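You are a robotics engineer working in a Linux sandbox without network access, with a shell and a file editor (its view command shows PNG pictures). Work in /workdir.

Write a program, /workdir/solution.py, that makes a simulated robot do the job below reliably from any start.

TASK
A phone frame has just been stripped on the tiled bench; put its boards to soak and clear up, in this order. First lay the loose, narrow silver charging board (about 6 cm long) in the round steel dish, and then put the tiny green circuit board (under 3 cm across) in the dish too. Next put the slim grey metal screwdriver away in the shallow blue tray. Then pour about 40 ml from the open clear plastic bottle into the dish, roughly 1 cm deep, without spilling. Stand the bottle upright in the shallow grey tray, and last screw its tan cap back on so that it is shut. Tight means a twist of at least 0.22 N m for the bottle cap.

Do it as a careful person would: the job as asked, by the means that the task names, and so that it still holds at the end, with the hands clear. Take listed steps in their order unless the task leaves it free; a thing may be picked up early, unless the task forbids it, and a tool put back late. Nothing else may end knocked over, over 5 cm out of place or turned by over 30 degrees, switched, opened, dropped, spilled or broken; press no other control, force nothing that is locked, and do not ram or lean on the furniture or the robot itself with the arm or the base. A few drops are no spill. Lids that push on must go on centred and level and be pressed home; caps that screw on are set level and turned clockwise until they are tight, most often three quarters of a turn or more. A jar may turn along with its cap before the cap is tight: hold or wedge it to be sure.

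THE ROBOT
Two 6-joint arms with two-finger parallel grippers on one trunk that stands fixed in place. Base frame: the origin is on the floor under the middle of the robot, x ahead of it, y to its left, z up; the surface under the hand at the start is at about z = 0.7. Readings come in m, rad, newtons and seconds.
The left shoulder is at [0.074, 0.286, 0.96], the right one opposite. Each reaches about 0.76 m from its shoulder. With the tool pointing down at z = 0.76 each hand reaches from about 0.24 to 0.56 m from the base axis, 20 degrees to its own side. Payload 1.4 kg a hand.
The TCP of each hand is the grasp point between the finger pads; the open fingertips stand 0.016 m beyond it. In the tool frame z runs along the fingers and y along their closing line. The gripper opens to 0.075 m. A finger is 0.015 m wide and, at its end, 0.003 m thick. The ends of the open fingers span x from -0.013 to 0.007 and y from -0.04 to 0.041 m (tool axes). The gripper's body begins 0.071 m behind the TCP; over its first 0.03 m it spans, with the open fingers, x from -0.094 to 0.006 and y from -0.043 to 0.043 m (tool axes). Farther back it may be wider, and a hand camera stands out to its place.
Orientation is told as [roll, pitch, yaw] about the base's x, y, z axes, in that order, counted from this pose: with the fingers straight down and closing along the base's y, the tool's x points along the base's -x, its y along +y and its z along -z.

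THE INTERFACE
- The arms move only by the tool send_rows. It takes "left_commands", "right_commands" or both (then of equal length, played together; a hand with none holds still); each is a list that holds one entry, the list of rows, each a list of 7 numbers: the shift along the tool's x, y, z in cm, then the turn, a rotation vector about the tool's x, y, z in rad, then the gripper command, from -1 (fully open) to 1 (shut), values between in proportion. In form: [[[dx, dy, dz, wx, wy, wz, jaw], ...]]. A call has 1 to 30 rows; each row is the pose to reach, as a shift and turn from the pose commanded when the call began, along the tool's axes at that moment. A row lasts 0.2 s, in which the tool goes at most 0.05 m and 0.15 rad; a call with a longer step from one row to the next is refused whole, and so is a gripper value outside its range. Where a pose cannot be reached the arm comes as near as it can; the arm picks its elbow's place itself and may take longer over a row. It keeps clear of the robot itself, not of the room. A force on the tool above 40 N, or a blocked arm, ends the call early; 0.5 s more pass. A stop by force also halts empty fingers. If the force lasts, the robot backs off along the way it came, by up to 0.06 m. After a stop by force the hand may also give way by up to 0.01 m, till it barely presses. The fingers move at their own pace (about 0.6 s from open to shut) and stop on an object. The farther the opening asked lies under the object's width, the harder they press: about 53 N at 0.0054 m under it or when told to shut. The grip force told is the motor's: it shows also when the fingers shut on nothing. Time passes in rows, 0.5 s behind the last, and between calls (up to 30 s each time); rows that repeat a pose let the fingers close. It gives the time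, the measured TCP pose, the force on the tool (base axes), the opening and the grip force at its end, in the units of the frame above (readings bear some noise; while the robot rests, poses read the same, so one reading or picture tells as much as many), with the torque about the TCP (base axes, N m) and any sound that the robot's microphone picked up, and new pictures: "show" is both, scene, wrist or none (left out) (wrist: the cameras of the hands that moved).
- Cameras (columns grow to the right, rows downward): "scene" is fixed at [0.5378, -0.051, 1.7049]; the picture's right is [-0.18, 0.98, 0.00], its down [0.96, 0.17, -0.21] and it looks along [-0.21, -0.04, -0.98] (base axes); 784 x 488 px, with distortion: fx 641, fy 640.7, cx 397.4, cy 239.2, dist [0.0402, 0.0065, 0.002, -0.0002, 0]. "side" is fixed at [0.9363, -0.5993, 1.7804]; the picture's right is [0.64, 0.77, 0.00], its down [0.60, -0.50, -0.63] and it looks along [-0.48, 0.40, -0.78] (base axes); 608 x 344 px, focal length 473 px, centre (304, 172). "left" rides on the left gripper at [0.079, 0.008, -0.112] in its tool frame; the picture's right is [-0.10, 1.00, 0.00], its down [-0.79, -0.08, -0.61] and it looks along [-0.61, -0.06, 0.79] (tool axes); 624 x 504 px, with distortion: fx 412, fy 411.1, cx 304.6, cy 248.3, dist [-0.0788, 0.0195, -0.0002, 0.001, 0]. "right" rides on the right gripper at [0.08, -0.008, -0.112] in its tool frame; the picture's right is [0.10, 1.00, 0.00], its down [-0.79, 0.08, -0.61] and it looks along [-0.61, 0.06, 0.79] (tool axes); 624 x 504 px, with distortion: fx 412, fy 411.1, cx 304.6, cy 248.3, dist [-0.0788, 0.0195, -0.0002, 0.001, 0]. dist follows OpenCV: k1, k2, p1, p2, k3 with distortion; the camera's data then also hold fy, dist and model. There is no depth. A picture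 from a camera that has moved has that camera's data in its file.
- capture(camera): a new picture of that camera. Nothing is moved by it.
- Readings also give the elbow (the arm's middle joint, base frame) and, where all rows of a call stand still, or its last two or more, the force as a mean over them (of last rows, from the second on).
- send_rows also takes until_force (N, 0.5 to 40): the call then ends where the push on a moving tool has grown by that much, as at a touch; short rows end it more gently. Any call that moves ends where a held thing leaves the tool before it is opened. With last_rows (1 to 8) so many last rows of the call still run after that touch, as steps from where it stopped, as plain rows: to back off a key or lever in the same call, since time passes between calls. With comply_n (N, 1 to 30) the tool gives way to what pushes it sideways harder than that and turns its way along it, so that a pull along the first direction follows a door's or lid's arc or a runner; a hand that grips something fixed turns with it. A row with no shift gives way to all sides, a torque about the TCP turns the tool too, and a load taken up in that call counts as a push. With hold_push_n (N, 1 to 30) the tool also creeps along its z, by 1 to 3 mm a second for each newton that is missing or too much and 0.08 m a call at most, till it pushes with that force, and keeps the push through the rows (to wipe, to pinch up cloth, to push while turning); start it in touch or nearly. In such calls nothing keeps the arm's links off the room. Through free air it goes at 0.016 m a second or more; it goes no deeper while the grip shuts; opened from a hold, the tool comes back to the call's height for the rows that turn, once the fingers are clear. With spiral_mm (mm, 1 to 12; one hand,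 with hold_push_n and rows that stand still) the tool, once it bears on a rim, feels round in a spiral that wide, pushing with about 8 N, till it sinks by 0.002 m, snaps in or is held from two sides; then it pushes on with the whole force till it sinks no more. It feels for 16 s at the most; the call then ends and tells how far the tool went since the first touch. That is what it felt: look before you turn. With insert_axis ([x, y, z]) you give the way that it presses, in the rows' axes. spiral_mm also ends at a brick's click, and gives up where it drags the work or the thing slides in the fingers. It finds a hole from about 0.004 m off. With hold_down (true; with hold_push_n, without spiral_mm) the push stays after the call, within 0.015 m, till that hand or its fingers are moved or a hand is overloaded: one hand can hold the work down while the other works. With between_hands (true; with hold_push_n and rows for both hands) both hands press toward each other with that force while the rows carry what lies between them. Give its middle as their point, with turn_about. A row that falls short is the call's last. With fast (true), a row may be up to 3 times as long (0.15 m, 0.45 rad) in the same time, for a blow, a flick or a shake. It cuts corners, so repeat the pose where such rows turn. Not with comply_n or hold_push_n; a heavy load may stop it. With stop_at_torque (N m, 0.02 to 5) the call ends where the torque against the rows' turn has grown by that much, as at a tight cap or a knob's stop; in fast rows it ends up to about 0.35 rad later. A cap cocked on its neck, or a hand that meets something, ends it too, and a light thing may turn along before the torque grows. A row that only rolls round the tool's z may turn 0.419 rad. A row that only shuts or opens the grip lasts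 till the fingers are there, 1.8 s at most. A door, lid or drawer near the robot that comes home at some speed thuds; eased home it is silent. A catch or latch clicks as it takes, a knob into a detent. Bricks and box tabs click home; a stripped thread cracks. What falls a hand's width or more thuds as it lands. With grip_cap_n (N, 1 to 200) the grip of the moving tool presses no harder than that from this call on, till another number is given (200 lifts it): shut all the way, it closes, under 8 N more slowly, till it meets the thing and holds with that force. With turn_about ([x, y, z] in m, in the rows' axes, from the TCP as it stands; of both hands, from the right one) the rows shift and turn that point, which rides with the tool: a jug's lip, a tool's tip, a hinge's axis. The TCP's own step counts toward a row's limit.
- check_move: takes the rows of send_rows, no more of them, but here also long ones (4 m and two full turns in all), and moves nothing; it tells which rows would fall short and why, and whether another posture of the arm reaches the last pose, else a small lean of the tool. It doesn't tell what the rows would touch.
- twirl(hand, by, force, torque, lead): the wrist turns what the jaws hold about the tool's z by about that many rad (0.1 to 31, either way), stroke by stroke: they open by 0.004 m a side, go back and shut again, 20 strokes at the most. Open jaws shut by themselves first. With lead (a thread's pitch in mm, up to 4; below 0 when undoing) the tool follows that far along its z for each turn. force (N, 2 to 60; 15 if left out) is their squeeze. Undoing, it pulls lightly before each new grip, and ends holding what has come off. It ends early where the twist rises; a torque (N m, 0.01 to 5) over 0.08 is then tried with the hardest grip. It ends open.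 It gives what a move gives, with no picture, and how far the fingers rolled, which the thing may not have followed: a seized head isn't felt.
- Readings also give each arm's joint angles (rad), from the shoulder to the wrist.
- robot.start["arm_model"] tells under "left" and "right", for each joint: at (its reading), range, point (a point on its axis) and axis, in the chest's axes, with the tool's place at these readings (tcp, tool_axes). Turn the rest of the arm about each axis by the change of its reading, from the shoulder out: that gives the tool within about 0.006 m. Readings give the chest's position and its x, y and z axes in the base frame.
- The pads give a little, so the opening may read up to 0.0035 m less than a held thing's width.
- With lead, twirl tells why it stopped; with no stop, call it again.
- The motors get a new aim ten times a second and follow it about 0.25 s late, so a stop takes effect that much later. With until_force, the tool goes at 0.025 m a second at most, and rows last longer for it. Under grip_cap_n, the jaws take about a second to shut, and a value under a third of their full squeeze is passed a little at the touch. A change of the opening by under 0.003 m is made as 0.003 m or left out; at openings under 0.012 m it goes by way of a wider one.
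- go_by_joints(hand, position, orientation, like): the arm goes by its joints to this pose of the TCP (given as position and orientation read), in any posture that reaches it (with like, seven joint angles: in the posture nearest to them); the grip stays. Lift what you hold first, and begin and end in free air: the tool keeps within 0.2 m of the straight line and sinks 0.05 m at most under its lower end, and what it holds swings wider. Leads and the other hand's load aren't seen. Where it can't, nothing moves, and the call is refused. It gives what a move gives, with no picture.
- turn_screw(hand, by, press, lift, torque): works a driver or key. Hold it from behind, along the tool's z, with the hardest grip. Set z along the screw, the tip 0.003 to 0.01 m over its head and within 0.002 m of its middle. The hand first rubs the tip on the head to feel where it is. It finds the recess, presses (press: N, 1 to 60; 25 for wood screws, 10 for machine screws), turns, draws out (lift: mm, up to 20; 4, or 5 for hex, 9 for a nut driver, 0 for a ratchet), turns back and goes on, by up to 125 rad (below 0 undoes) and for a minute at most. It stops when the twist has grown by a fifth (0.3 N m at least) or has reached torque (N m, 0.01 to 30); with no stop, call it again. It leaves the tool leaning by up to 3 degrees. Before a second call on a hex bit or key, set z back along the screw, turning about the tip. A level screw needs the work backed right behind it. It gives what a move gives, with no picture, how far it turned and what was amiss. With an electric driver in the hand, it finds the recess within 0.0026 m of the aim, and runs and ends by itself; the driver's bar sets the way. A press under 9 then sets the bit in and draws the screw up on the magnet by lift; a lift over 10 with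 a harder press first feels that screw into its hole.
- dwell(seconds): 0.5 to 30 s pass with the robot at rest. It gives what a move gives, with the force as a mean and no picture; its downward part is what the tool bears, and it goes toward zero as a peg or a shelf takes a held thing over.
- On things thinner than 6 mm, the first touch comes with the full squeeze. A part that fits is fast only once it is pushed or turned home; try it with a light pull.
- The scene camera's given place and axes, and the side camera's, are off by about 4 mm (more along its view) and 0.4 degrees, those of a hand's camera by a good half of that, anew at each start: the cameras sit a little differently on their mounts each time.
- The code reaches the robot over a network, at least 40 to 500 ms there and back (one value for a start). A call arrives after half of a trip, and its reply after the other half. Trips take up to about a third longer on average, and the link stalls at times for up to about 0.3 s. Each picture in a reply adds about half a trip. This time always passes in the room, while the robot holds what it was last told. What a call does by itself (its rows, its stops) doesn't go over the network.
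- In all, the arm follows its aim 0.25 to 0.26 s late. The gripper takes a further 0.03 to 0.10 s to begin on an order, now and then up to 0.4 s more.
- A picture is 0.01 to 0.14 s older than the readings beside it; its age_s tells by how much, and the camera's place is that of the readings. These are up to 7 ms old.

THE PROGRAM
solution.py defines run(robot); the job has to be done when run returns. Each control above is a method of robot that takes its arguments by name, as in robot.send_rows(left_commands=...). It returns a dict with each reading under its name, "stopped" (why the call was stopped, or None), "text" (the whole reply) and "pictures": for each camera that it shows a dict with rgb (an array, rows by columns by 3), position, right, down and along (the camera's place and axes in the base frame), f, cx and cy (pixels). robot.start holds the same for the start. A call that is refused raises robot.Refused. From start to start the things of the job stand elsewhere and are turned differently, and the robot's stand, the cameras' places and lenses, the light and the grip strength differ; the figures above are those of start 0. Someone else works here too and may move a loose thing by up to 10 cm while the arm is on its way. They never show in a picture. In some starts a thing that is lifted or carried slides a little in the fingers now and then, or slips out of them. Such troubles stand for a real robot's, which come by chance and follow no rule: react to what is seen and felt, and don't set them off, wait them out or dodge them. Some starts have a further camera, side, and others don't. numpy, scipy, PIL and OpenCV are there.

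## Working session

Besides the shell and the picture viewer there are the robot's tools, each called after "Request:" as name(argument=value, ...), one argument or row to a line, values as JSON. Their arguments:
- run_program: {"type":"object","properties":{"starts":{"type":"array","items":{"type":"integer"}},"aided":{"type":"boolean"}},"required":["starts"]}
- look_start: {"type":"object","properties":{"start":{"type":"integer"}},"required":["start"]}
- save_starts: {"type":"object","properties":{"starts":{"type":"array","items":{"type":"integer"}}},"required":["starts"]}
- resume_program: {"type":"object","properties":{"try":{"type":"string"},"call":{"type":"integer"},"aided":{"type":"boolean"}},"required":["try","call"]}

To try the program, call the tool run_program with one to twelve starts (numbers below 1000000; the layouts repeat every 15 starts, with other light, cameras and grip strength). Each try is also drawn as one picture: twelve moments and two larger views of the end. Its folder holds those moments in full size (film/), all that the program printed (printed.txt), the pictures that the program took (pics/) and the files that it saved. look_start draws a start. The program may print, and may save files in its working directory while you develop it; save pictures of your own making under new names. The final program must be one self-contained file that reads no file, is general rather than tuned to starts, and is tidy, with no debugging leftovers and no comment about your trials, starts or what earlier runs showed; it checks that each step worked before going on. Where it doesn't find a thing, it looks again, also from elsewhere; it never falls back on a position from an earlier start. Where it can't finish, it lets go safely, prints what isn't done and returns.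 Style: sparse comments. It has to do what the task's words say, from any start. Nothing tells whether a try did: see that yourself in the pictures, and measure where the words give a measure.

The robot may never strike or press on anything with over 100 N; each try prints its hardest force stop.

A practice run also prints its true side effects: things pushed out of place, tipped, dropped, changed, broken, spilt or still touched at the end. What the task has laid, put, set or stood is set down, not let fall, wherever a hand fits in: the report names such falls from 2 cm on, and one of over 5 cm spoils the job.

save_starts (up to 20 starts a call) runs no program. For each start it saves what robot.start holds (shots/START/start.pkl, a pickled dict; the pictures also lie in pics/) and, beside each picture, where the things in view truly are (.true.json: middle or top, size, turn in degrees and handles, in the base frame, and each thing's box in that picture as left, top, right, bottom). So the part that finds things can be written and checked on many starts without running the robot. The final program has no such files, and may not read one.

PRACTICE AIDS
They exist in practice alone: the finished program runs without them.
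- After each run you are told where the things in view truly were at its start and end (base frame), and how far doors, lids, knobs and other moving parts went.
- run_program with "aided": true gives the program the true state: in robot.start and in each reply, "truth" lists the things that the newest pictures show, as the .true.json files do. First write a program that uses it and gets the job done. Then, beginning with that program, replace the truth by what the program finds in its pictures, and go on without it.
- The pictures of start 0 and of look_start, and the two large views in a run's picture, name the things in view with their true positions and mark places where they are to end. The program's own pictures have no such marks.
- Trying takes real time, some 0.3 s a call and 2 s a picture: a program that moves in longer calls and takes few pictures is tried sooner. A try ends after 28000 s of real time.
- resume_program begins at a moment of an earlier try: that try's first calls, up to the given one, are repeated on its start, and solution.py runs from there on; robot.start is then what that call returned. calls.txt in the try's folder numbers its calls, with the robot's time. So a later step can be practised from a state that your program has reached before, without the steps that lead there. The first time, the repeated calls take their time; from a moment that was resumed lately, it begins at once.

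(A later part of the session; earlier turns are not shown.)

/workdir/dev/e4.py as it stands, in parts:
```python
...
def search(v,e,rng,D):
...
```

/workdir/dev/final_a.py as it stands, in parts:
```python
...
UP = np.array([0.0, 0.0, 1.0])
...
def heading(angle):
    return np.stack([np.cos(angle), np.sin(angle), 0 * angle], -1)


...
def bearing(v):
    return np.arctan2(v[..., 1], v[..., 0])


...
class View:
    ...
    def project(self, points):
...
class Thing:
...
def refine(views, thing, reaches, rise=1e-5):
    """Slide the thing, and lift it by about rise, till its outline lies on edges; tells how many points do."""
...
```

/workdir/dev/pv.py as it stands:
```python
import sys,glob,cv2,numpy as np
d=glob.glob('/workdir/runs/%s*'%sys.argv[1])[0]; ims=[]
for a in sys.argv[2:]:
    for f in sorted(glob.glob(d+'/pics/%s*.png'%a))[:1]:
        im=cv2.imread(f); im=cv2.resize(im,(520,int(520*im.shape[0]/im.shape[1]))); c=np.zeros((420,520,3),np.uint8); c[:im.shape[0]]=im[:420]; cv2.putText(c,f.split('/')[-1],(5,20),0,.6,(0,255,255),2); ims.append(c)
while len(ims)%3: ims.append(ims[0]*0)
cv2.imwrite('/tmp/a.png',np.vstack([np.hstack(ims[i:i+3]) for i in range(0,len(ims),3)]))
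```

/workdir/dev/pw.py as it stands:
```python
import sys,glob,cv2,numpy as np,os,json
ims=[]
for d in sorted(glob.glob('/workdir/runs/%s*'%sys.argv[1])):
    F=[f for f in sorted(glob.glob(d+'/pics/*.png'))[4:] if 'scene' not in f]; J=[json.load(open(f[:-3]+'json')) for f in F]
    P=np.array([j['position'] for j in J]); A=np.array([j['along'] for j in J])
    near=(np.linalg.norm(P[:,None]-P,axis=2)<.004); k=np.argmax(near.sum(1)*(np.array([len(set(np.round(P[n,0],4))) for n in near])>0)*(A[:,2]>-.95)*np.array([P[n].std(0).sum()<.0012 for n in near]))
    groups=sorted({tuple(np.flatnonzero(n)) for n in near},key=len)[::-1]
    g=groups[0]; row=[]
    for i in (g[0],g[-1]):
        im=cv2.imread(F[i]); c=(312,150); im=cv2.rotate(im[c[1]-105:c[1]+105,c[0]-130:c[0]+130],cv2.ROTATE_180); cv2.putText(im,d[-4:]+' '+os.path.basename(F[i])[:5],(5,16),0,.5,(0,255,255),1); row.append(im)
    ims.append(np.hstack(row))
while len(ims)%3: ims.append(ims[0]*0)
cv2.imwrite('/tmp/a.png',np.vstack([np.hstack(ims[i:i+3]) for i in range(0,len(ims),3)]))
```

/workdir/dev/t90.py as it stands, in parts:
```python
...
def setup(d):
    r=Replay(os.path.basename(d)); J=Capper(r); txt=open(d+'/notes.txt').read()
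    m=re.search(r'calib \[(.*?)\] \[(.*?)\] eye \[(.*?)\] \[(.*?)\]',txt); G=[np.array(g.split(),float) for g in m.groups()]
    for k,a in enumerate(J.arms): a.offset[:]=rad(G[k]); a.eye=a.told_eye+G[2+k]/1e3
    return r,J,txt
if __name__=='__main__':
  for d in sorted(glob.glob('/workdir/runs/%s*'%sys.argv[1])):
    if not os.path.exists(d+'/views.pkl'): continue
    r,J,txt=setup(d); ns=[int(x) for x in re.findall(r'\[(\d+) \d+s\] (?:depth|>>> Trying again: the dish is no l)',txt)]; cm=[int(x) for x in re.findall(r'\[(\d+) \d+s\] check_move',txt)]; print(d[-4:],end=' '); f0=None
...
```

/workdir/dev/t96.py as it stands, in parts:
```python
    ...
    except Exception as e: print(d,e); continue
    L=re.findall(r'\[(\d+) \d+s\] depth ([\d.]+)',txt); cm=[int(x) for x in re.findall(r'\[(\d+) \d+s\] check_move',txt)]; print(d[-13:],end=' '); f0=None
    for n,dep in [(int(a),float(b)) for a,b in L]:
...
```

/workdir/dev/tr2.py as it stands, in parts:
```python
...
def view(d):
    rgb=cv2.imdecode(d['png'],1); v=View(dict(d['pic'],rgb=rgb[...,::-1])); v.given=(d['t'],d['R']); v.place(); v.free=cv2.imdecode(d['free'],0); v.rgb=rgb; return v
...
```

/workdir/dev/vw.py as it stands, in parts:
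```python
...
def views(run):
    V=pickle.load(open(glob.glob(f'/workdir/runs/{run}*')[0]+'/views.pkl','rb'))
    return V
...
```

Request:
run_program(
  starts=[1033,1034,1035,1036,1037,1038,1039],
)

```text
start 1033: the program ran to its end; ended at 664 s after 269 calls; force stops 0; side effects: none; picture: runs/069_start1033/film.png
truly, at the start (base frame, m): charging board middle [0.422, 0.05, 0.702], turned -97.0 degrees; dish top [0.504, -0.06, 0.704], turned -126.0 degrees; small circuit board middle [0.346, 0.096, 0.701], turned -121.0 degrees; steel alcohol dish middle [0.504, -0.06, 0.716], turned -126.0 degrees; grey precision screwdriver middle [0.403, 0.3, 0.704], turned -116.0 degrees; board tray top [0.57, 0.14, 0.702], turned -90.0 degrees; alcohol bottle middle [0.633, -0.307, 0.778], turned 133.0 degrees; scrap tray top [0.432, -0.292, 0.702], turned 148.0 degrees; bottle cap middle [0.39, -0.06, 0.711], turned -90.0 degrees; grey scrap tray middle [0.432, -0.292, 0.712], turned 148.0 degrees; empty red can middle [0.616, 0.354, 0.768], turned -132.0 degrees
truly, at the end (base frame, m): charging board middle [0.503, -0.061, 0.706], turned -119.0 degrees; dish top [0.504, -0.06, 0.704], turned -126.0 degrees; small circuit board middle [0.5, -0.061, 0.708], turned 130.0 degrees; steel alcohol dish middle [0.504, -0.06, 0.716], turned -126.0 degrees; grey precision screwdriver middle [0.569, 0.136, 0.706], turned -89.0 degrees; board tray top [0.57, 0.14, 0.702], turned -90.0 degrees; alcohol bottle middle [0.42, -0.299, 0.78], turned 166.0 degrees; scrap tray top [0.432, -0.292, 0.702], turned 148.0 degrees; bottle cap middle [0.42, -0.299, 0.85], turned 5.0 degrees; grey scrap tray middle [0.432, -0.292, 0.712], turned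 148.0 degrees; empty red can middle [0.616, 0.354, 0.768], turned -132.0 degrees
truly, parts that move: foil tape tail turns from 0 (shut) to 100 (open) degrees: -0.2 at the start, -0.2 to -0.2 on the way, -0.2 at the end; foil tape tail turns from 0 (shut) to 100 (open) degrees: 0.2 at the start, 0.2 to 0.2 on the way, 0.2 at the end; near board catch slides from 0 (shut) to 1 (open) mm: -0 at the start, -0 to -0 on the way, -0 at the end; far board catch slides from 0 (shut) to 1 (open) mm: -0 at the start, -0 to -0 on the way, -0 at the end
Poured about 39 ml.

start 1034: the program ran to its end; ended at 741 s after 292 calls; force stops 0; side effects: none; picture: runs/069_start1034/film.png
truly, at the start (base frame, m): charging board middle [0.371, 0.168, 0.702], turned -150.0 degrees; dish top [0.475, 0.025, 0.704], turned 95.0 degrees; small circuit board middle [0.458, 0.103, 0.701], turned 138.0 degrees; steel alcohol dish middle [0.475, 0.025, 0.716], turned 95.0 degrees; grey precision screwdriver middle [0.296, 0.19, 0.704], turned 115.0 degrees; board tray top [0.52, 0.24, 0.702], turned -90.0 degrees; alcohol bottle middle [0.69, -0.175, 0.778], turned 75.0 degrees; scrap tray top [0.329, -0.25, 0.702], turned 92.0 degrees; grey scrap tray middle [0.329, -0.25, 0.712], turned 92.0 degrees; bottle cap middle [0.34, 0.04, 0.711], turned -90.0 degrees; blue board tray middle [0.52, 0.24, 0.712], turned -90.0 degrees; stripped phone frame middle [0.6, 0.0, 0.703], turned -90.0 degrees; foil tape strip middle [0.584, 0.038, 0.702], turned -90.0 degrees; foil tape tail middle [0.604, 0.038, 0.702], turned to -0.2 degrees (shut 0.0, open 100.0); foil tape tail middle [0.62, 0.038, 0.702], turned to 0.2 degrees (shut 0.0, open 100.0)
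truly, at the end (base frame, m): charging board middle [0.474, 0.027, 0.706], turned 150.0 degrees; dish top [0.475, 0.025, 0.704], turned 95.0 degrees; small circuit board middle [0.472, 0.029, 0.708], turned 69.0 degrees; steel alcohol dish middle [0.475, 0.025, 0.716], turned 95.0 degrees; grey precision screwdriver middle [0.517, 0.243, 0.706], turned 110.0 degrees; board tray top [0.52, 0.24, 0.702], turned -90.0 degrees; alcohol bottle middle [0.321, -0.252, 0.78], turned 108.0 degrees; scrap tray top [0.329, -0.25, 0.702], turned 92.0 degrees; bottle cap middle [0.321, -0.252, 0.85], turned -3.0 degrees; grey scrap tray middle [0.329, -0.25, 0.712], turned 92.0 degrees; empty red can middle [0.566, 0.454, 0.768], turned -132.0 degrees; sponge middle [0.43, -0.708, 0.716]; blue board tray middle [0.52, 0.24, 0.712], turned -90.0 degrees
truly, parts that move: foil tape tail turns from 0 (shut) to 100 (open) degrees: -0.2 at the start, -0.2 to -0.2 on the way, -0.2 at the end; foil tape tail turns from 0 (shut) to 100 (open) degrees: 0.2 at the start, 0.2 to 0.2 on the way, 0.2 at the end; far board catch slides from 0 (shut) to 1 (open) mm: -0 at the start, -0 to -0 on the way, -0 at the end; near board catch slides from 0 (shut) to 1 (open) mm: -0 at the start, -0 to -0 on the way, -0 at the end; foil tape tail turns from 0 (shut) to 100 (open) degrees: -0.2 at the start, -0.2 to -0.2 on the way, -0.2 at the end; straight tweezers arm turns from 0 (shut) to 4 (open) degrees: -0 at the start, -0 to -0 on the way, -0 at the end
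Trying again: the charger is not between the fingers.
Poured about 40 ml.

start 1035: the program ran to its end; ended at 886 s after 361 calls; force stops 1, the hardest at 40 N; side effects: none; picture: runs/069_start1035/film.png
truly, at the start (base frame, m): charging board middle [0.334, 0.073, 0.702], turned 14.0 degrees; dish top [0.529, -0.134, 0.704], turned 172.0 degrees; small circuit board middle [0.327, 0.174, 0.701], turned -60.0 degrees; steel alcohol dish middle [0.529, -0.134, 0.716], turned 172.0 degrees; grey precision screwdriver middle [0.443, 0.214, 0.704], turned 33.0 degrees; board tray top [0.505, 0.061, 0.702], turned 6.0 degrees; alcohol bottle middle [0.611, -0.286, 0.778], turned 104.0 degrees; scrap tray top [0.363, -0.298, 0.702], turned -175.0 degrees; grey scrap tray middle [0.363, -0.298, 0.712], turned -175.0 degrees; bottle cap middle [0.39, -0.06, 0.711], turned -90.0 degrees; blue board tray middle [0.505, 0.061, 0.712], turned 6.0 degrees; empty red can middle [0.616, 0.354, 0.768], turned -132.0 degrees; foil tape strip middle [0.634, -0.062, 0.702], turned -90.0 degrees; stripped phone frame middle [0.65, -0.1, 0.703], turned -90.0 degrees; foil tape tail middle [0.654, -0.062, 0.702], turned to -0.2 degrees (shut 0.0, open 100.0); foil tape tail middle [0.67, -0.062, 0.702], turned to 0.2 degrees (shut 0.0, open 100.0)
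truly, at the end (base frame, m): charging board middle [0.526, -0.136, 0.706], turned 8.0 degrees; dish top [0.527, -0.134, 0.704], turned 172.0 degrees; small circuit board middle [0.511, -0.122, 0.707], turned 124.0 degrees; steel alcohol dish middle [0.527, -0.134, 0.716], turned 172.0 degrees; grey precision screwdriver middle [0.501, 0.062, 0.706], turned 30.0 degrees; board tray top [0.505, 0.061, 0.702], turned 6.0 degrees; alcohol bottle middle [0.353, -0.297, 0.78], turned 28.0 degrees; scrap tray top [0.363, -0.298, 0.702], turned -175.0 degrees; bottle cap middle [0.353, -0.297, 0.85], turned 44.0 degrees; grey scrap tray middle [0.363, -0.298, 0.712], turned -175.0 degrees
truly, parts that move: foil tape tail turns from 0 (shut) to 100 (open) degrees: -0.2 at the start, -0.2 to -0.2 on the way, -0.2 at the end; foil tape tail turns from 0 (shut) to 100 (open) degrees: 0.2 at the start, 0.2 to 0.2 on the way, 0.2 at the end; far board catch slides from 0 (shut) to 1 (open) mm: -0 at the start, -0 to -0 on the way, -0 at the end; near board catch slides from 0 (shut) to 1 (open) mm: -0 at the start, -0 to -0 on the way, -0 at the end; foil tape tail turns from 0 (shut) to 100 (open) degrees: -0.2 at the start, -0.2 to -0.2 on the way, -0.2 at the end
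Trying again: the chip is not between the fingers.
Trying again: the chip is not between the fingers.
Trying again: the right arm was stopped: stopped in row 1 (right hand): the force on the tool passed its limit at 40 N (the readings are from after the stop); the commanded pose is now the measured one.
Trying again: the bottle has slid too far to pour this way.
Poured about 39 ml.

start 1036: the program ran to its end; ended at 803 s after 323 calls; force stops 0; side effects: none; picture: runs/069_start1036/film.png
truly, at the start (base frame, m): charging board middle [0.343, 0.184, 0.702], turned 65.0 degrees; dish top [0.42, 0.032, 0.704], turned -11.0 degrees; small circuit board middle [0.289, 0.127, 0.701], turned 68.0 degrees; steel alcohol dish middle [0.42, 0.032, 0.716], turned -11.0 degrees; grey precision screwdriver middle [0.245, 0.183, 0.704], turned -8.0 degrees; board tray top [0.47, 0.19, 0.702], turned -90.0 degrees; alcohol bottle middle [0.565, -0.203, 0.778], turned 98.0 degrees; scrap tray top [0.374, -0.211, 0.702], turned 143.0 degrees; bottle cap middle [0.29, -0.01, 0.711], turned -90.0 degrees; blue board tray middle [0.47, 0.19, 0.712], turned -90.0 degrees; grey scrap tray middle [0.374, -0.211, 0.712], turned 143.0 degrees; foil tape strip middle [0.534, -0.012, 0.702], turned -90.0 degrees; foil tape tail middle [0.554, -0.012, 0.702], turned to -0.2 degrees (shut 0.0, open 100.0); foil tape tail middle [0.57, -0.012, 0.702], turned to 0.2 degrees (shut 0.0, open 100.0); stripped phone frame middle [0.55, -0.05, 0.703], turned -90.0 degrees; empty red can middle [0.516, 0.404, 0.768], turned -132.0 degrees
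truly, at the end (base frame, m): charging board middle [0.42, 0.034, 0.706], turned 30.0 degrees; dish top [0.42, 0.032, 0.704], turned -11.0 degrees; small circuit board middle [0.422, 0.032, 0.708], turned 70.0 degrees; steel alcohol dish middle [0.42, 0.032, 0.716], turned -11.0 degrees; grey precision screwdriver middle [0.467, 0.185, 0.706], turned 70.0 degrees; board tray top [0.474, 0.188, 0.702], turned -90.0 degrees; alcohol bottle middle [0.359, -0.21, 0.78], turned 149.0 degrees; scrap tray top [0.374, -0.211, 0.702], turned 143.0 degrees; bottle cap middle [0.359, -0.21, 0.85], turned 33.0 degrees; empty red can middle [0.516, 0.404, 0.768], turned -132.0 degrees; grey scrap tray middle [0.374, -0.211, 0.712], turned 143.0 degrees; narrow charger lead tip middle [0.543, -0.493, 0.703], turned 179.0 degrees; blue board tray middle [0.474, 0.188, 0.712], turned -90.0 degrees; sponge middle [0.38, -0.758, 0.716]
truly, parts that move: foil tape tail turns from 0 (shut) to 100 (open) degrees: -0.2 at the start, -0.2 to -0.2 on the way, -0.2 at the end; foil tape tail turns from 0 (shut) to 100 (open) degrees: 0.2 at the start, 0.2 to 0.2 on the way, 0.2 at the end; foil tape tail turns from 0 (shut) to 100 (open) degrees: -0.2 at the start, -0.2 to -0.2 on the way, -0.2 at the end; far board catch slides from 0 (shut) to 1 (open) mm: -0 at the start, -0 to -0 on the way, -0 at the end; near board catch slides from 0 (shut) to 1 (open) mm: -0 at the start, -0 to -0 on the way, -0 at the end
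Trying again: the hands are too close together at the dish.
Poured about 39 ml.

start 1037: the program ran to its end; ended at 746 s after 313 calls; force stops 0; side effects: none; picture: runs/069_start1037/film.png
truly, at the start (base frame, m): charging board middle [0.277, 0.058, 0.702], turned -78.0 degrees; dish top [0.441, -0.006, 0.704], turned 129.0 degrees; small circuit board middle [0.31, 0.193, 0.701], turned 140.0 degrees; steel alcohol dish middle [0.441, -0.006, 0.716], turned 129.0 degrees; grey precision screwdriver middle [0.35, 0.237, 0.704], turned -20.0 degrees; board tray top [0.52, 0.19, 0.702], turned -90.0 degrees; alcohol bottle middle [0.586, -0.181, 0.778], turned 163.0 degrees; scrap tray top [0.407, -0.229, 0.702], turned -73.0 degrees; bottle cap middle [0.34, -0.01, 0.711], turned -90.0 degrees; grey scrap tray middle [0.407, -0.229, 0.712], turned -73.0 degrees; blue board tray middle [0.52, 0.19, 0.712], turned -90.0 degrees; foil tape strip middle [0.584, -0.012, 0.702], turned -90.0 degrees; stripped phone frame middle [0.6, -0.05, 0.703], turned -90.0 degrees; foil tape tail middle [0.604, -0.012, 0.702], turned to -0.2 degrees (shut 0.0, open 100.0); empty red can middle [0.566, 0.404, 0.768], turned -132.0 degrees; foil tape tail middle [0.62, -0.012, 0.702], turned to 0.2 degrees (shut 0.0, open 100.0)
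truly, at the end (base frame, m): charging board middle [0.442, -0.007, 0.706], turned -143.0 degrees; dish top [0.442, -0.007, 0.704], turned 126.0 degrees; small circuit board middle [0.441, -0.006, 0.708], turned 80.0 degrees; steel alcohol dish middle [0.442, -0.007, 0.716], turned 126.0 degrees; grey precision screwdriver middle [0.517, 0.194, 0.706], turned -71.0 degrees; board tray top [0.52, 0.19, 0.702], turned -90.0 degrees; alcohol bottle middle [0.4, -0.232, 0.78], turned 124.0 degrees; scrap tray top [0.407, -0.229, 0.702], turned -73.0 degrees; bottle cap middle [0.4, -0.232, 0.85], turned -8.0 degrees; grey scrap tray middle [0.407, -0.229, 0.712], turned -73.0 degrees; empty red can middle [0.566, 0.404, 0.768], turned -132.0 degrees
truly, parts that move: foil tape tail turns from 0 (shut) to 100 (open) degrees: -0.2 at the start, -0.2 to -0.2 on the way, -0.2 at the end; foil tape tail turns from 0 (shut) to 100 (open) degrees: 0.2 at the start, 0.2 to 0.2 on the way, 0.2 at the end; near board catch slides from 0 (shut) to 1 (open) mm: -0 at the start, -0 to -0 on the way, -0 at the end; far board catch slides from 0 (shut) to 1 (open) mm: -0 at the start, -0 to -0 on the way, -0 at the end; foil tape tail turns from 0 (shut) to 100 (open) degrees: -0.2 at the start, -0.2 to -0.2 on the way, -0.2 at the end
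Poured about 40 ml.
Trying again: the left arm was stopped: out of reach.

start 1038: the program ran to its end; ended at 781 s after 293 calls; force stops 0; side effects: none; picture: runs/069_start1038/film.png
truly, at the start (base frame, m): charging board middle [0.374, 0.064, 0.702], turned -70.0 degrees; dish top [0.479, 0.01, 0.704], turned -144.0 degrees; small circuit board middle [0.272, 0.097, 0.701], turned 152.0 degrees; steel alcohol dish middle [0.479, 0.01, 0.716], turned -144.0 degrees; grey precision screwdriver middle [0.275, 0.33, 0.704], turned -80.0 degrees; board tray top [0.52, 0.19, 0.702], turned -90.0 degrees; alcohol bottle middle [0.591, -0.24, 0.778], turned 148.0 degrees; scrap tray top [0.34, -0.18, 0.702], turned 108.0 degrees; grey scrap tray middle [0.34, -0.18, 0.712], turned 108.0 degrees; bottle cap middle [0.34, -0.01, 0.711], turned -90.0 degrees; blue board tray middle [0.52, 0.19, 0.712], turned -90.0 degrees; stripped phone frame middle [0.6, -0.05, 0.703], turned -90.0 degrees; foil tape strip middle [0.584, -0.012, 0.702], turned -90.0 degrees; foil tape tail middle [0.604, -0.012, 0.702], turned to -0.2 degrees (shut 0.0, open 100.0); empty red can middle [0.566, 0.404, 0.768], turned -132.0 degrees; foil tape tail middle [0.62, -0.012, 0.702], turned to 0.2 degrees (shut 0.0, open 100.0)
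truly, at the end (base frame, m): charging board middle [0.481, 0.01, 0.706], turned -30.0 degrees; dish top [0.479, 0.01, 0.704], turned -144.0 degrees; small circuit board middle [0.476, 0.014, 0.708], turned 54.0 degrees; steel alcohol dish middle [0.479, 0.01, 0.716], turned -144.0 degrees; grey precision screwdriver middle [0.514, 0.196, 0.706], turned -111.0 degrees; board tray top [0.521, 0.19, 0.702], turned -90.0 degrees; alcohol bottle middle [0.326, -0.19, 0.78], turned -161.0 degrees; scrap tray top [0.34, -0.18, 0.702], turned 108.0 degrees; bottle cap middle [0.326, -0.19, 0.85], turned 39.0 degrees; grey scrap tray middle [0.34, -0.18, 0.712], turned 108.0 degrees; empty red can middle [0.566, 0.404, 0.768], turned -132.0 degrees
truly, parts that move: foil tape tail turns from 0 (shut) to 100 (open) degrees: -0.2 at the start, -0.2 to -0.2 on the way, -0.2 at the end; foil tape tail turns from 0 (shut) to 100 (open) degrees: 0.2 at the start, 0.2 to 0.2 on the way, 0.2 at the end; near board catch slides from 0 (shut) to 1 (open) mm: -0 at the start, -0 to -0 on the way, -0 at the end; far board catch slides from 0 (shut) to 1 (open) mm: -0 at the start, -0 to -0 on the way, -0 at the end; foil tape tail turns from 0 (shut) to 100 (open) degrees: -0.2 at the start, -0.2 to -0.2 on the way, -0.2 at the end
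Poured about 41 ml.

start 1039: the program ran to its end; ended at 815 s after 328 calls; force stops 0; side effects: none; picture: runs/069_start1039/film.png
truly, at the start (base frame, m): charging board middle [0.351, 0.145, 0.702], turned 121.0 degrees; dish top [0.449, 0.091, 0.704], turned 64.0 degrees; small circuit board middle [0.324, 0.197, 0.701], turned 99.0 degrees; steel alcohol dish middle [0.449, 0.091, 0.716], turned 64.0 degrees; grey precision screwdriver middle [0.38, 0.282, 0.704], turned 151.0 degrees; board tray top [0.52, 0.29, 0.702], turned -90.0 degrees; alcohol bottle middle [0.587, -0.184, 0.778], turned 6.0 degrees; scrap tray top [0.382, -0.128, 0.702], turned 18.0 degrees; bottle cap middle [0.34, 0.09, 0.711], turned -90.0 degrees; blue board tray middle [0.52, 0.29, 0.712], turned -90.0 degrees; grey scrap tray middle [0.382, -0.128, 0.712], turned 18.0 degrees; foil tape strip middle [0.584, 0.088, 0.702], turned -90.0 degrees; foil tape tail middle [0.604, 0.088, 0.702], turned to -0.2 degrees (shut 0.0, open 100.0); stripped phone frame middle [0.6, 0.05, 0.703], turned -90.0 degrees; foil tape tail middle [0.62, 0.088, 0.702], turned to 0.2 degrees (shut 0.0, open 100.0); empty red can middle [0.566, 0.504, 0.768], turned -132.0 degrees
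truly, at the end (base frame, m): charging board middle [0.447, 0.09, 0.706], turned 142.0 degrees; dish top [0.452, 0.089, 0.704], turned 65.0 degrees; small circuit board middle [0.447, 0.097, 0.708], turned 80.0 degrees; steel alcohol dish middle [0.452, 0.089, 0.716], turned 65.0 degrees; grey precision screwdriver middle [0.519, 0.292, 0.706], turned 110.0 degrees; board tray top [0.519, 0.289, 0.702], turned -90.0 degrees; alcohol bottle middle [0.37, -0.137, 0.78], turned 62.0 degrees; scrap tray top [0.382, -0.128, 0.702], turned 17.0 degrees; bottle cap middle [0.37, -0.137, 0.85], turned -13.0 degrees; sponge middle [0.43, -0.658, 0.716]; empty red can middle [0.566, 0.504, 0.768], turned -132.0 degrees; blue phone cover middle [0.325, -0.745, 0.711], turned 0.0 degrees; blue donor phone middle [0.325, -0.745, 0.706], turned 0.0 degrees; blue board tray middle [0.519, 0.289, 0.712], turned -90.0 degrees; donor phone screen middle [0.325, -0.745, 0.701], slid to 0.0001 (shut 0.0, open 0.001); grey scrap tray middle [0.382, -0.128, 0.712], turned 17.0 degrees
truly, parts that move: foil tape tail turns from 0 (shut) to 100 (open) degrees: -0.2 at the start, -0.2 to -0.2 on the way, -0.2 at the end; foil tape tail turns from 0 (shut) to 100 (open) degrees: 0.2 at the start, 0.2 to 0.2 on the way, 0.2 at the end; near board catch slides from 0 (shut) to 1 (open) mm: -0 at the start, -0 to -0 on the way, -0 at the end; far board catch slides from 0 (shut) to 1 (open) mm: -0 at the start, -0 to -0 on the way, -0 at the end; foil tape tail turns from 0 (shut) to 100 (open) degrees: -0.2 at the start, -0.2 to -0.2 on the way, -0.2 at the end; donor phone screen slides from 0 (shut) to 1 (open) mm: 0.1 at the start, 0.1 to 0.1 on the way, 0.1 at the end
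Trying again: the left arm was stopped: stopped in row 4 (left hand): the held thing left the tool; the commanded pose is now the measured one.
Poured about 39 ml.
```

```bash
cd /workdir/dev; python pw.py 069; cp /tmp/a.png /tmp/b.png; ls ../runs/069_start1035/pics/*.png | xargs -n1 basename | sed -n 21,200p | sed 's/.png//;s/_left/l/;s/_right/r/;s/_scene/S/' | tr '\n' ' '; echo; sed -n 36,361p ../runs/069_start1035/calls.txt | awk '{printf "%s%s ",int($2),($4=="capture"?"C":($4=="dwell"?"d":($4=="check_move"?"K":"")))}'
```

```text
053r 056S 059r 068r 078S 079S 082l 092S 095l 114S 117r 126S 128r 137S 139r 149r 158S 159S 161l 169l 177S 178S 181r 184r 195r 198r 200r 202l 206l 207r 212l 213r 219l 220r 225l 226r 232l 233r 238l 239r 245l 246r 251l 252r 258l 259r 264l 265r 271l 272r 276r 278l 281l 282r 288l 290l 291r 296l 298l 299r 305l 307l 308r 313l 315l 321S 322r 331r 333S 335r 345r 347r 349r 365r 376l 379l 400r 
102C 109 110 110C 116 116C 135 135C 137 138 139 141 144 146 150 151C 152 153 154 156 157 160 164 164C 177C 192 192C 195 196 198 199 201 203 205 209 209C 223 223C 225 226 227 228 230 232 234 236 241 242 243 244 246 248 251 257 257C 271 271C 274 276 277 279 281 283 287 287C 301 301C 303 305 307 308 309 311 315 315C 329 329C 331 332 334 335 337 339 346 347 347C 348 349 350 352 354 356 360 360C 370C 382 382C 385 387 388 391 393 397 397C 398 399 400 402 404 406 411 411C 419C 427 428 428C 430 431 432C 433 434 435 436 437 440 441 444 446 446C 453 454 454C 457 457C 464 464C 464K 466 466C 466C 473 476d 480 482d 482C 482C 489 492d 496 498d 498C 498C 504 508d 511 514d 514C 514C 520 524d 527 529d 529C 530C 536 539d 543 545d 545C 545C 552 555d 559 561d 561C 561C 567 571d 575 577d 577C 577C 583 587d 590 592d 592C 593C 599 602d 606 608d 608C 608C 615 618d 622 624d 624C 624C 626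 632 634 634C 640 640C 640K 642 642C 642C 649 652d 656 658d 658C 660d 660C 660C 666 670d 674 676d 676C 678d 678C 678C 684 688d 692 694d 694C 696d 696C 696C 702 706d 710 712d 712C 714d 714C 716 722 728 733 733C 733C 735 736 737 738 739 741 742 746 746C 751 751C 759 759C 761 762 763 764 765 767 769 771 776 776C 778 778C 782 782C 786 787 789 792 795 796 798 804 808 810 811 814 818 821 821C 823 824 825 826 827 829 835 836 837 837C 838 840 840C 841 842 843 844 845 848 849 850 851 852 853 855 861 862 864 865 869 871 872 874 874C 881 882 886 
```

View /tmp/b.png

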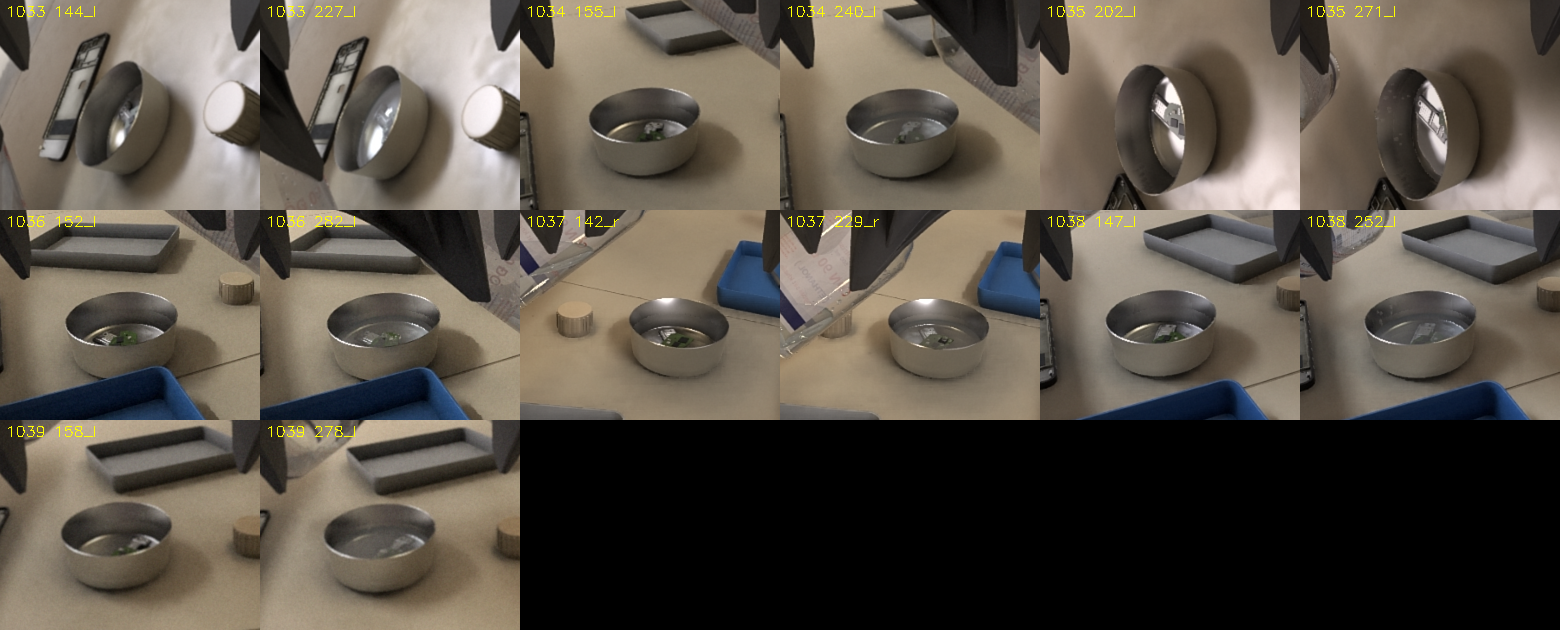

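```bash
cd /workdir/dev; python pv.py 069_start1035 281 315 400; cp /tmp/a.png /tmp/b.png; L=$(ls ../runs/069_start1037/pics/*.png | xargs -n1 basename | tail -7 | cut -c1-3 | tr '\n' ' '); echo $L; python pv.py 069_start1037 $(echo $L | cut -d' ' -f2-7); python -c "
import cv2,numpy as np
cv2.imwrite('/tmp/a.png',np.vstack([cv2.imread('/tmp/b.png'),cv2.imread('/tmp/a.png')]))"; tail -75 ../runs/069_start1037/calls.txt | awk '{printf "%s%s ",int($2),($4=="capture"?"C":"")}'
```

```text
291 294 296 312 320 323 345
591 592 594 595 599 599C 605 605C 615 615C 616 617 619 620 622 623 625 627 634 636 636C 637 638C 642 642C 646 647 649 651 655 656 658 664 668 670 671 674 678 681 681C 684 685 686 688 694 695 696 696C 698 699 699C 700 701 702 703 704 707 709 710 711 712 713 715 721 722 724 725 729 731 732 734 734C 741 742 745 
```

View /tmp/a.png

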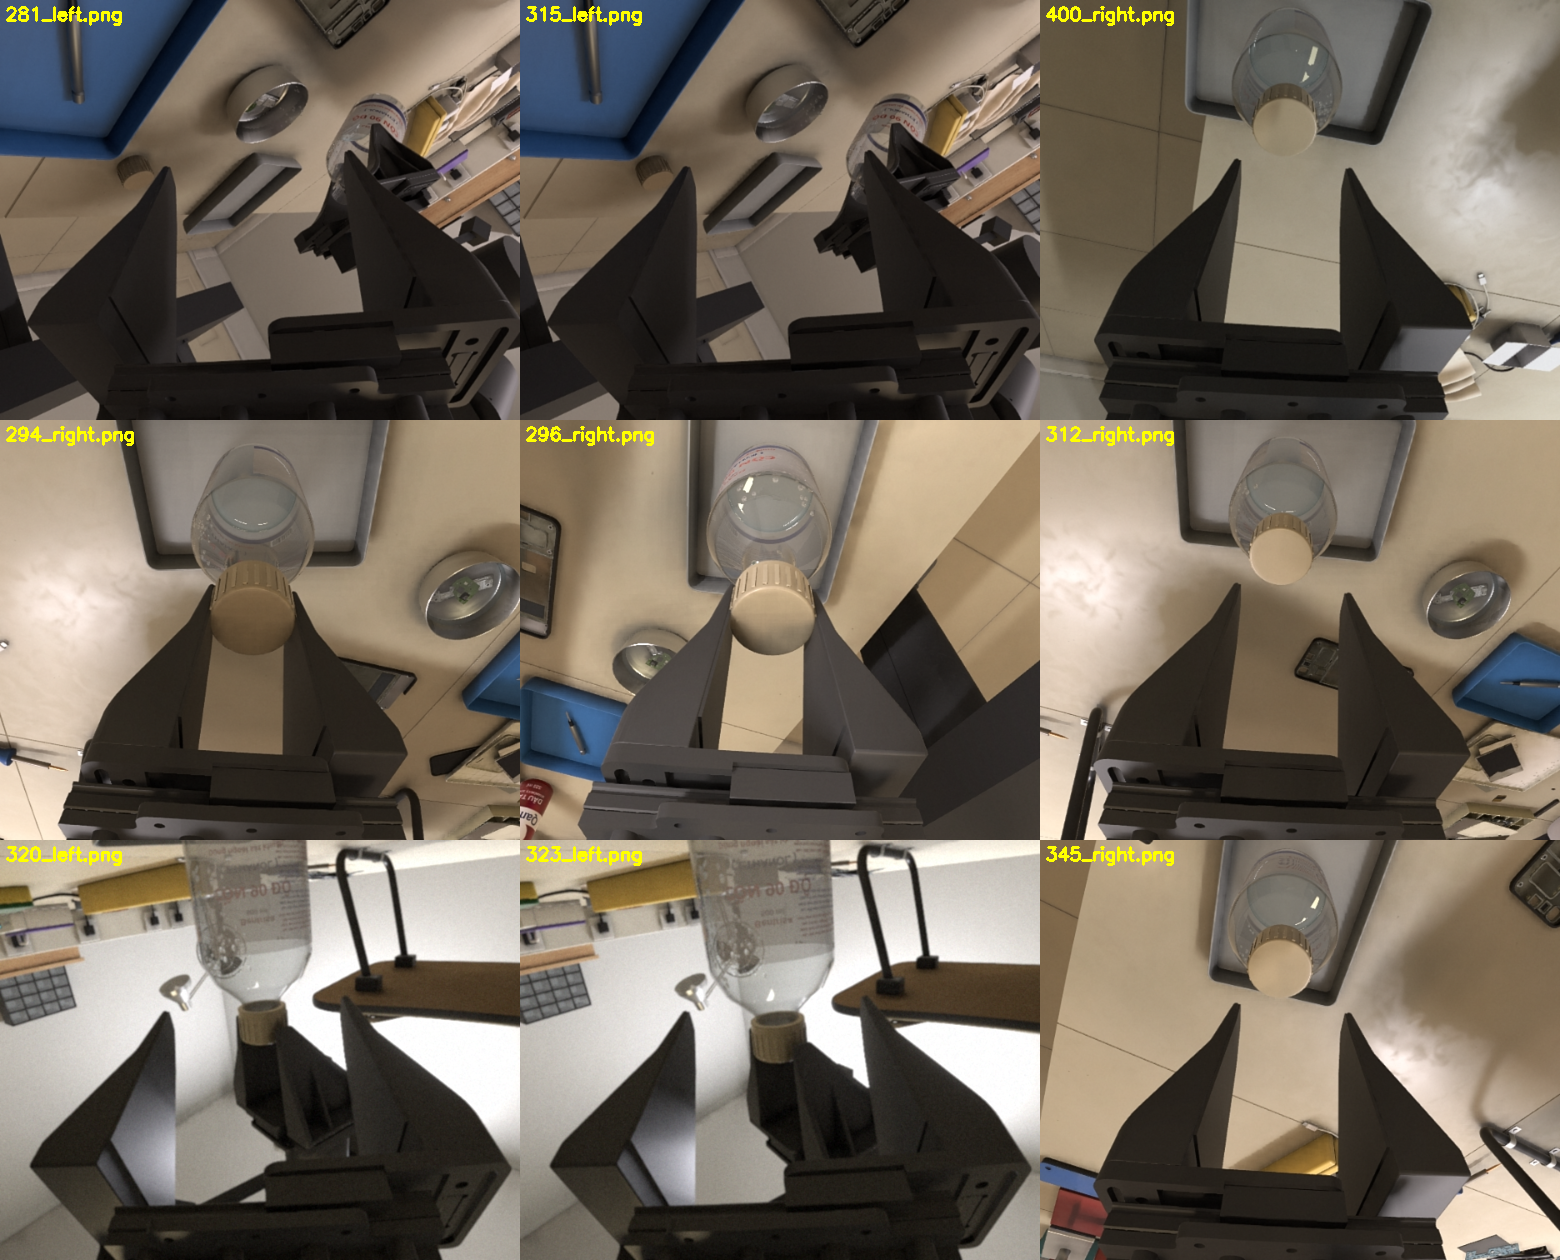

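```bash
cd /workdir/dev; cat > t97.py <<'E'
from t90 import *
import cv2
out=[]
for d in sorted(sum([glob.glob('/workdir/runs/%s*'%a) for a in sys.argv[1:]],[])):
    if not os.path.exists(d+'/views.pkl'): continue
    r,J,txt=setup(d); B=[int(x) for x in re.findall(r'\[(\d+) \d+s\] bottle \[',txt)]; P=re.search(r'\[(\d+) \d+s\] >>> Poured about (\d+)',txt); pn=int(P[1]); D=int(re.search(r'\[(\d+) \d+s\] depth',txt)[1])
    row=[]
    for n,z0 in ((max(b for b in B if b<D),.7),(min(b for b in B if b>pn),.702)):
        v=r.view(J,n); v.t,v.R=r.V[n]['t'],r.V[n]['R']; b=Thing('bottle',r.V[n]['things']['bottle'][0],z0); refine([v],b,(12,6,2.5),.002)
        z,a=np.meshgrid(np.arange(.13,.03,-.00025),np.linspace(-1.1,1.1,90),indexing='ij')
        px=v.project(b.foot+heading(bearing(v.t-b.foot)+a)*.033+UP*z[...,None]).astype(np.float32)
        im=cv2.remap(v.rgb,px[...,0],px[...,1],cv2.INTER_CUBIC).astype(float); im=np.clip((im-im.mean((0,1)))*2.2+128,0,255).astype(np.uint8)
        for k in range(0,400,40): im[k,:8]=(0,255,255)
        row.append(im)
    row=np.hstack(row+[im[:,:8]*0]); cv2.putText(row,d[-4:]+' '+P[2],(30,14),0,.5,(0,255,255),1); out.append(row)
cv2.imwrite('/tmp/a.png',np.hstack(out))
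E
OMP_NUM_THREADS=1 timeout 500 python t97.py 063 068
```

```text
(no output)
```

View /tmp/a.png

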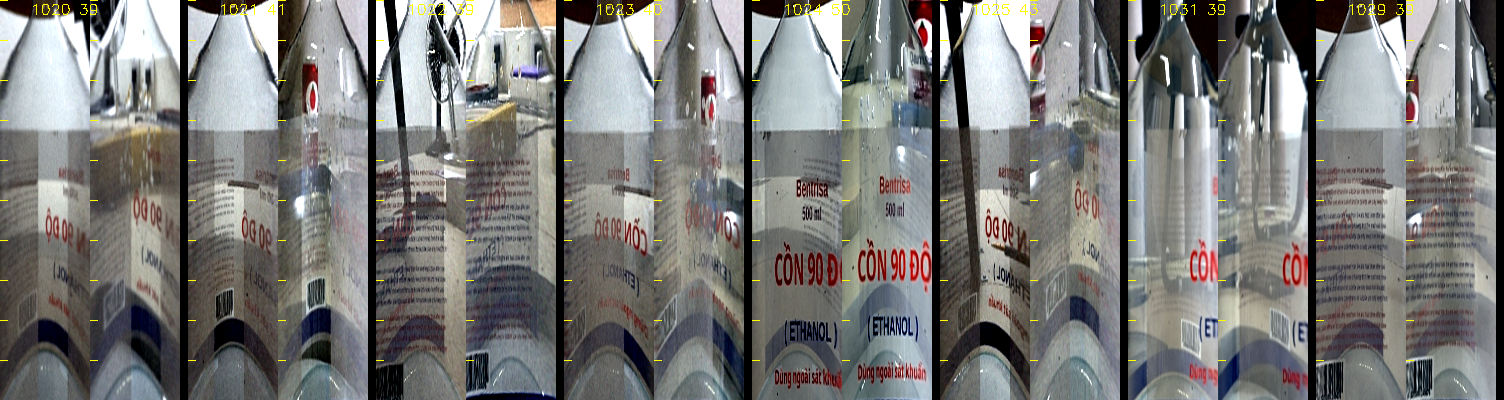

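```bash
cd /workdir/dev; sed -i 's/np.arange(.13,.03,-.00025)/np.arange(.05,0,-.000125)/; s/for k in range(0,400,40)/for k in range(0,400,80)/' t97.py; OMP_NUM_THREADS=1 timeout 500 python t97.py 063 068; grep -n "LABEL" p_view.py p_world.py | head -3
```

```text
p_view.py:59:LABEL = (0.0205, 0.029, 0.0995)
p_world.py:152:    points, tangents = np.vstack([sides, *(ring + UP * z for z in LABEL)]), np.vstack([upward, around, around, around])
```

View /tmp/a.png

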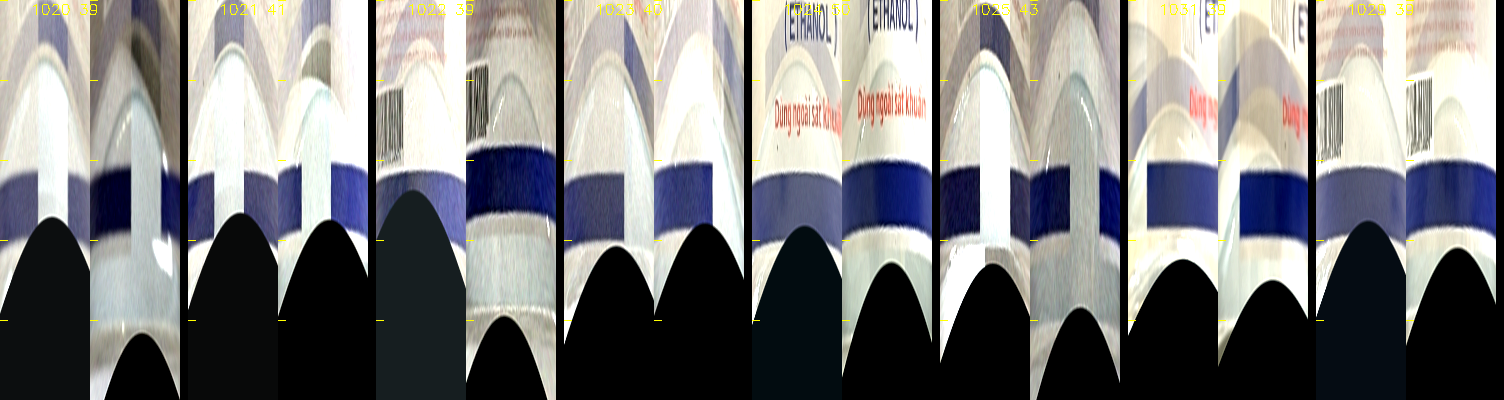

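```bash
cd /workdir/dev; sed -i 's/np.arange(.05,0,-.000125)/np.arange(.04,0,-.0001)/; s/for k in range(0,400,80)/for k in range(0,400,50)/; s/heading(bearing(v.t-b.foot)+a)\*.033/heading(bearing(b.foot-v.t)+a*.6)*.0335/; s/\*2.2+128/*1.8+128/' t97.py; OMP_NUM_THREADS=1 timeout 500 python t97.py 063 068
```

```text
(no output)
```

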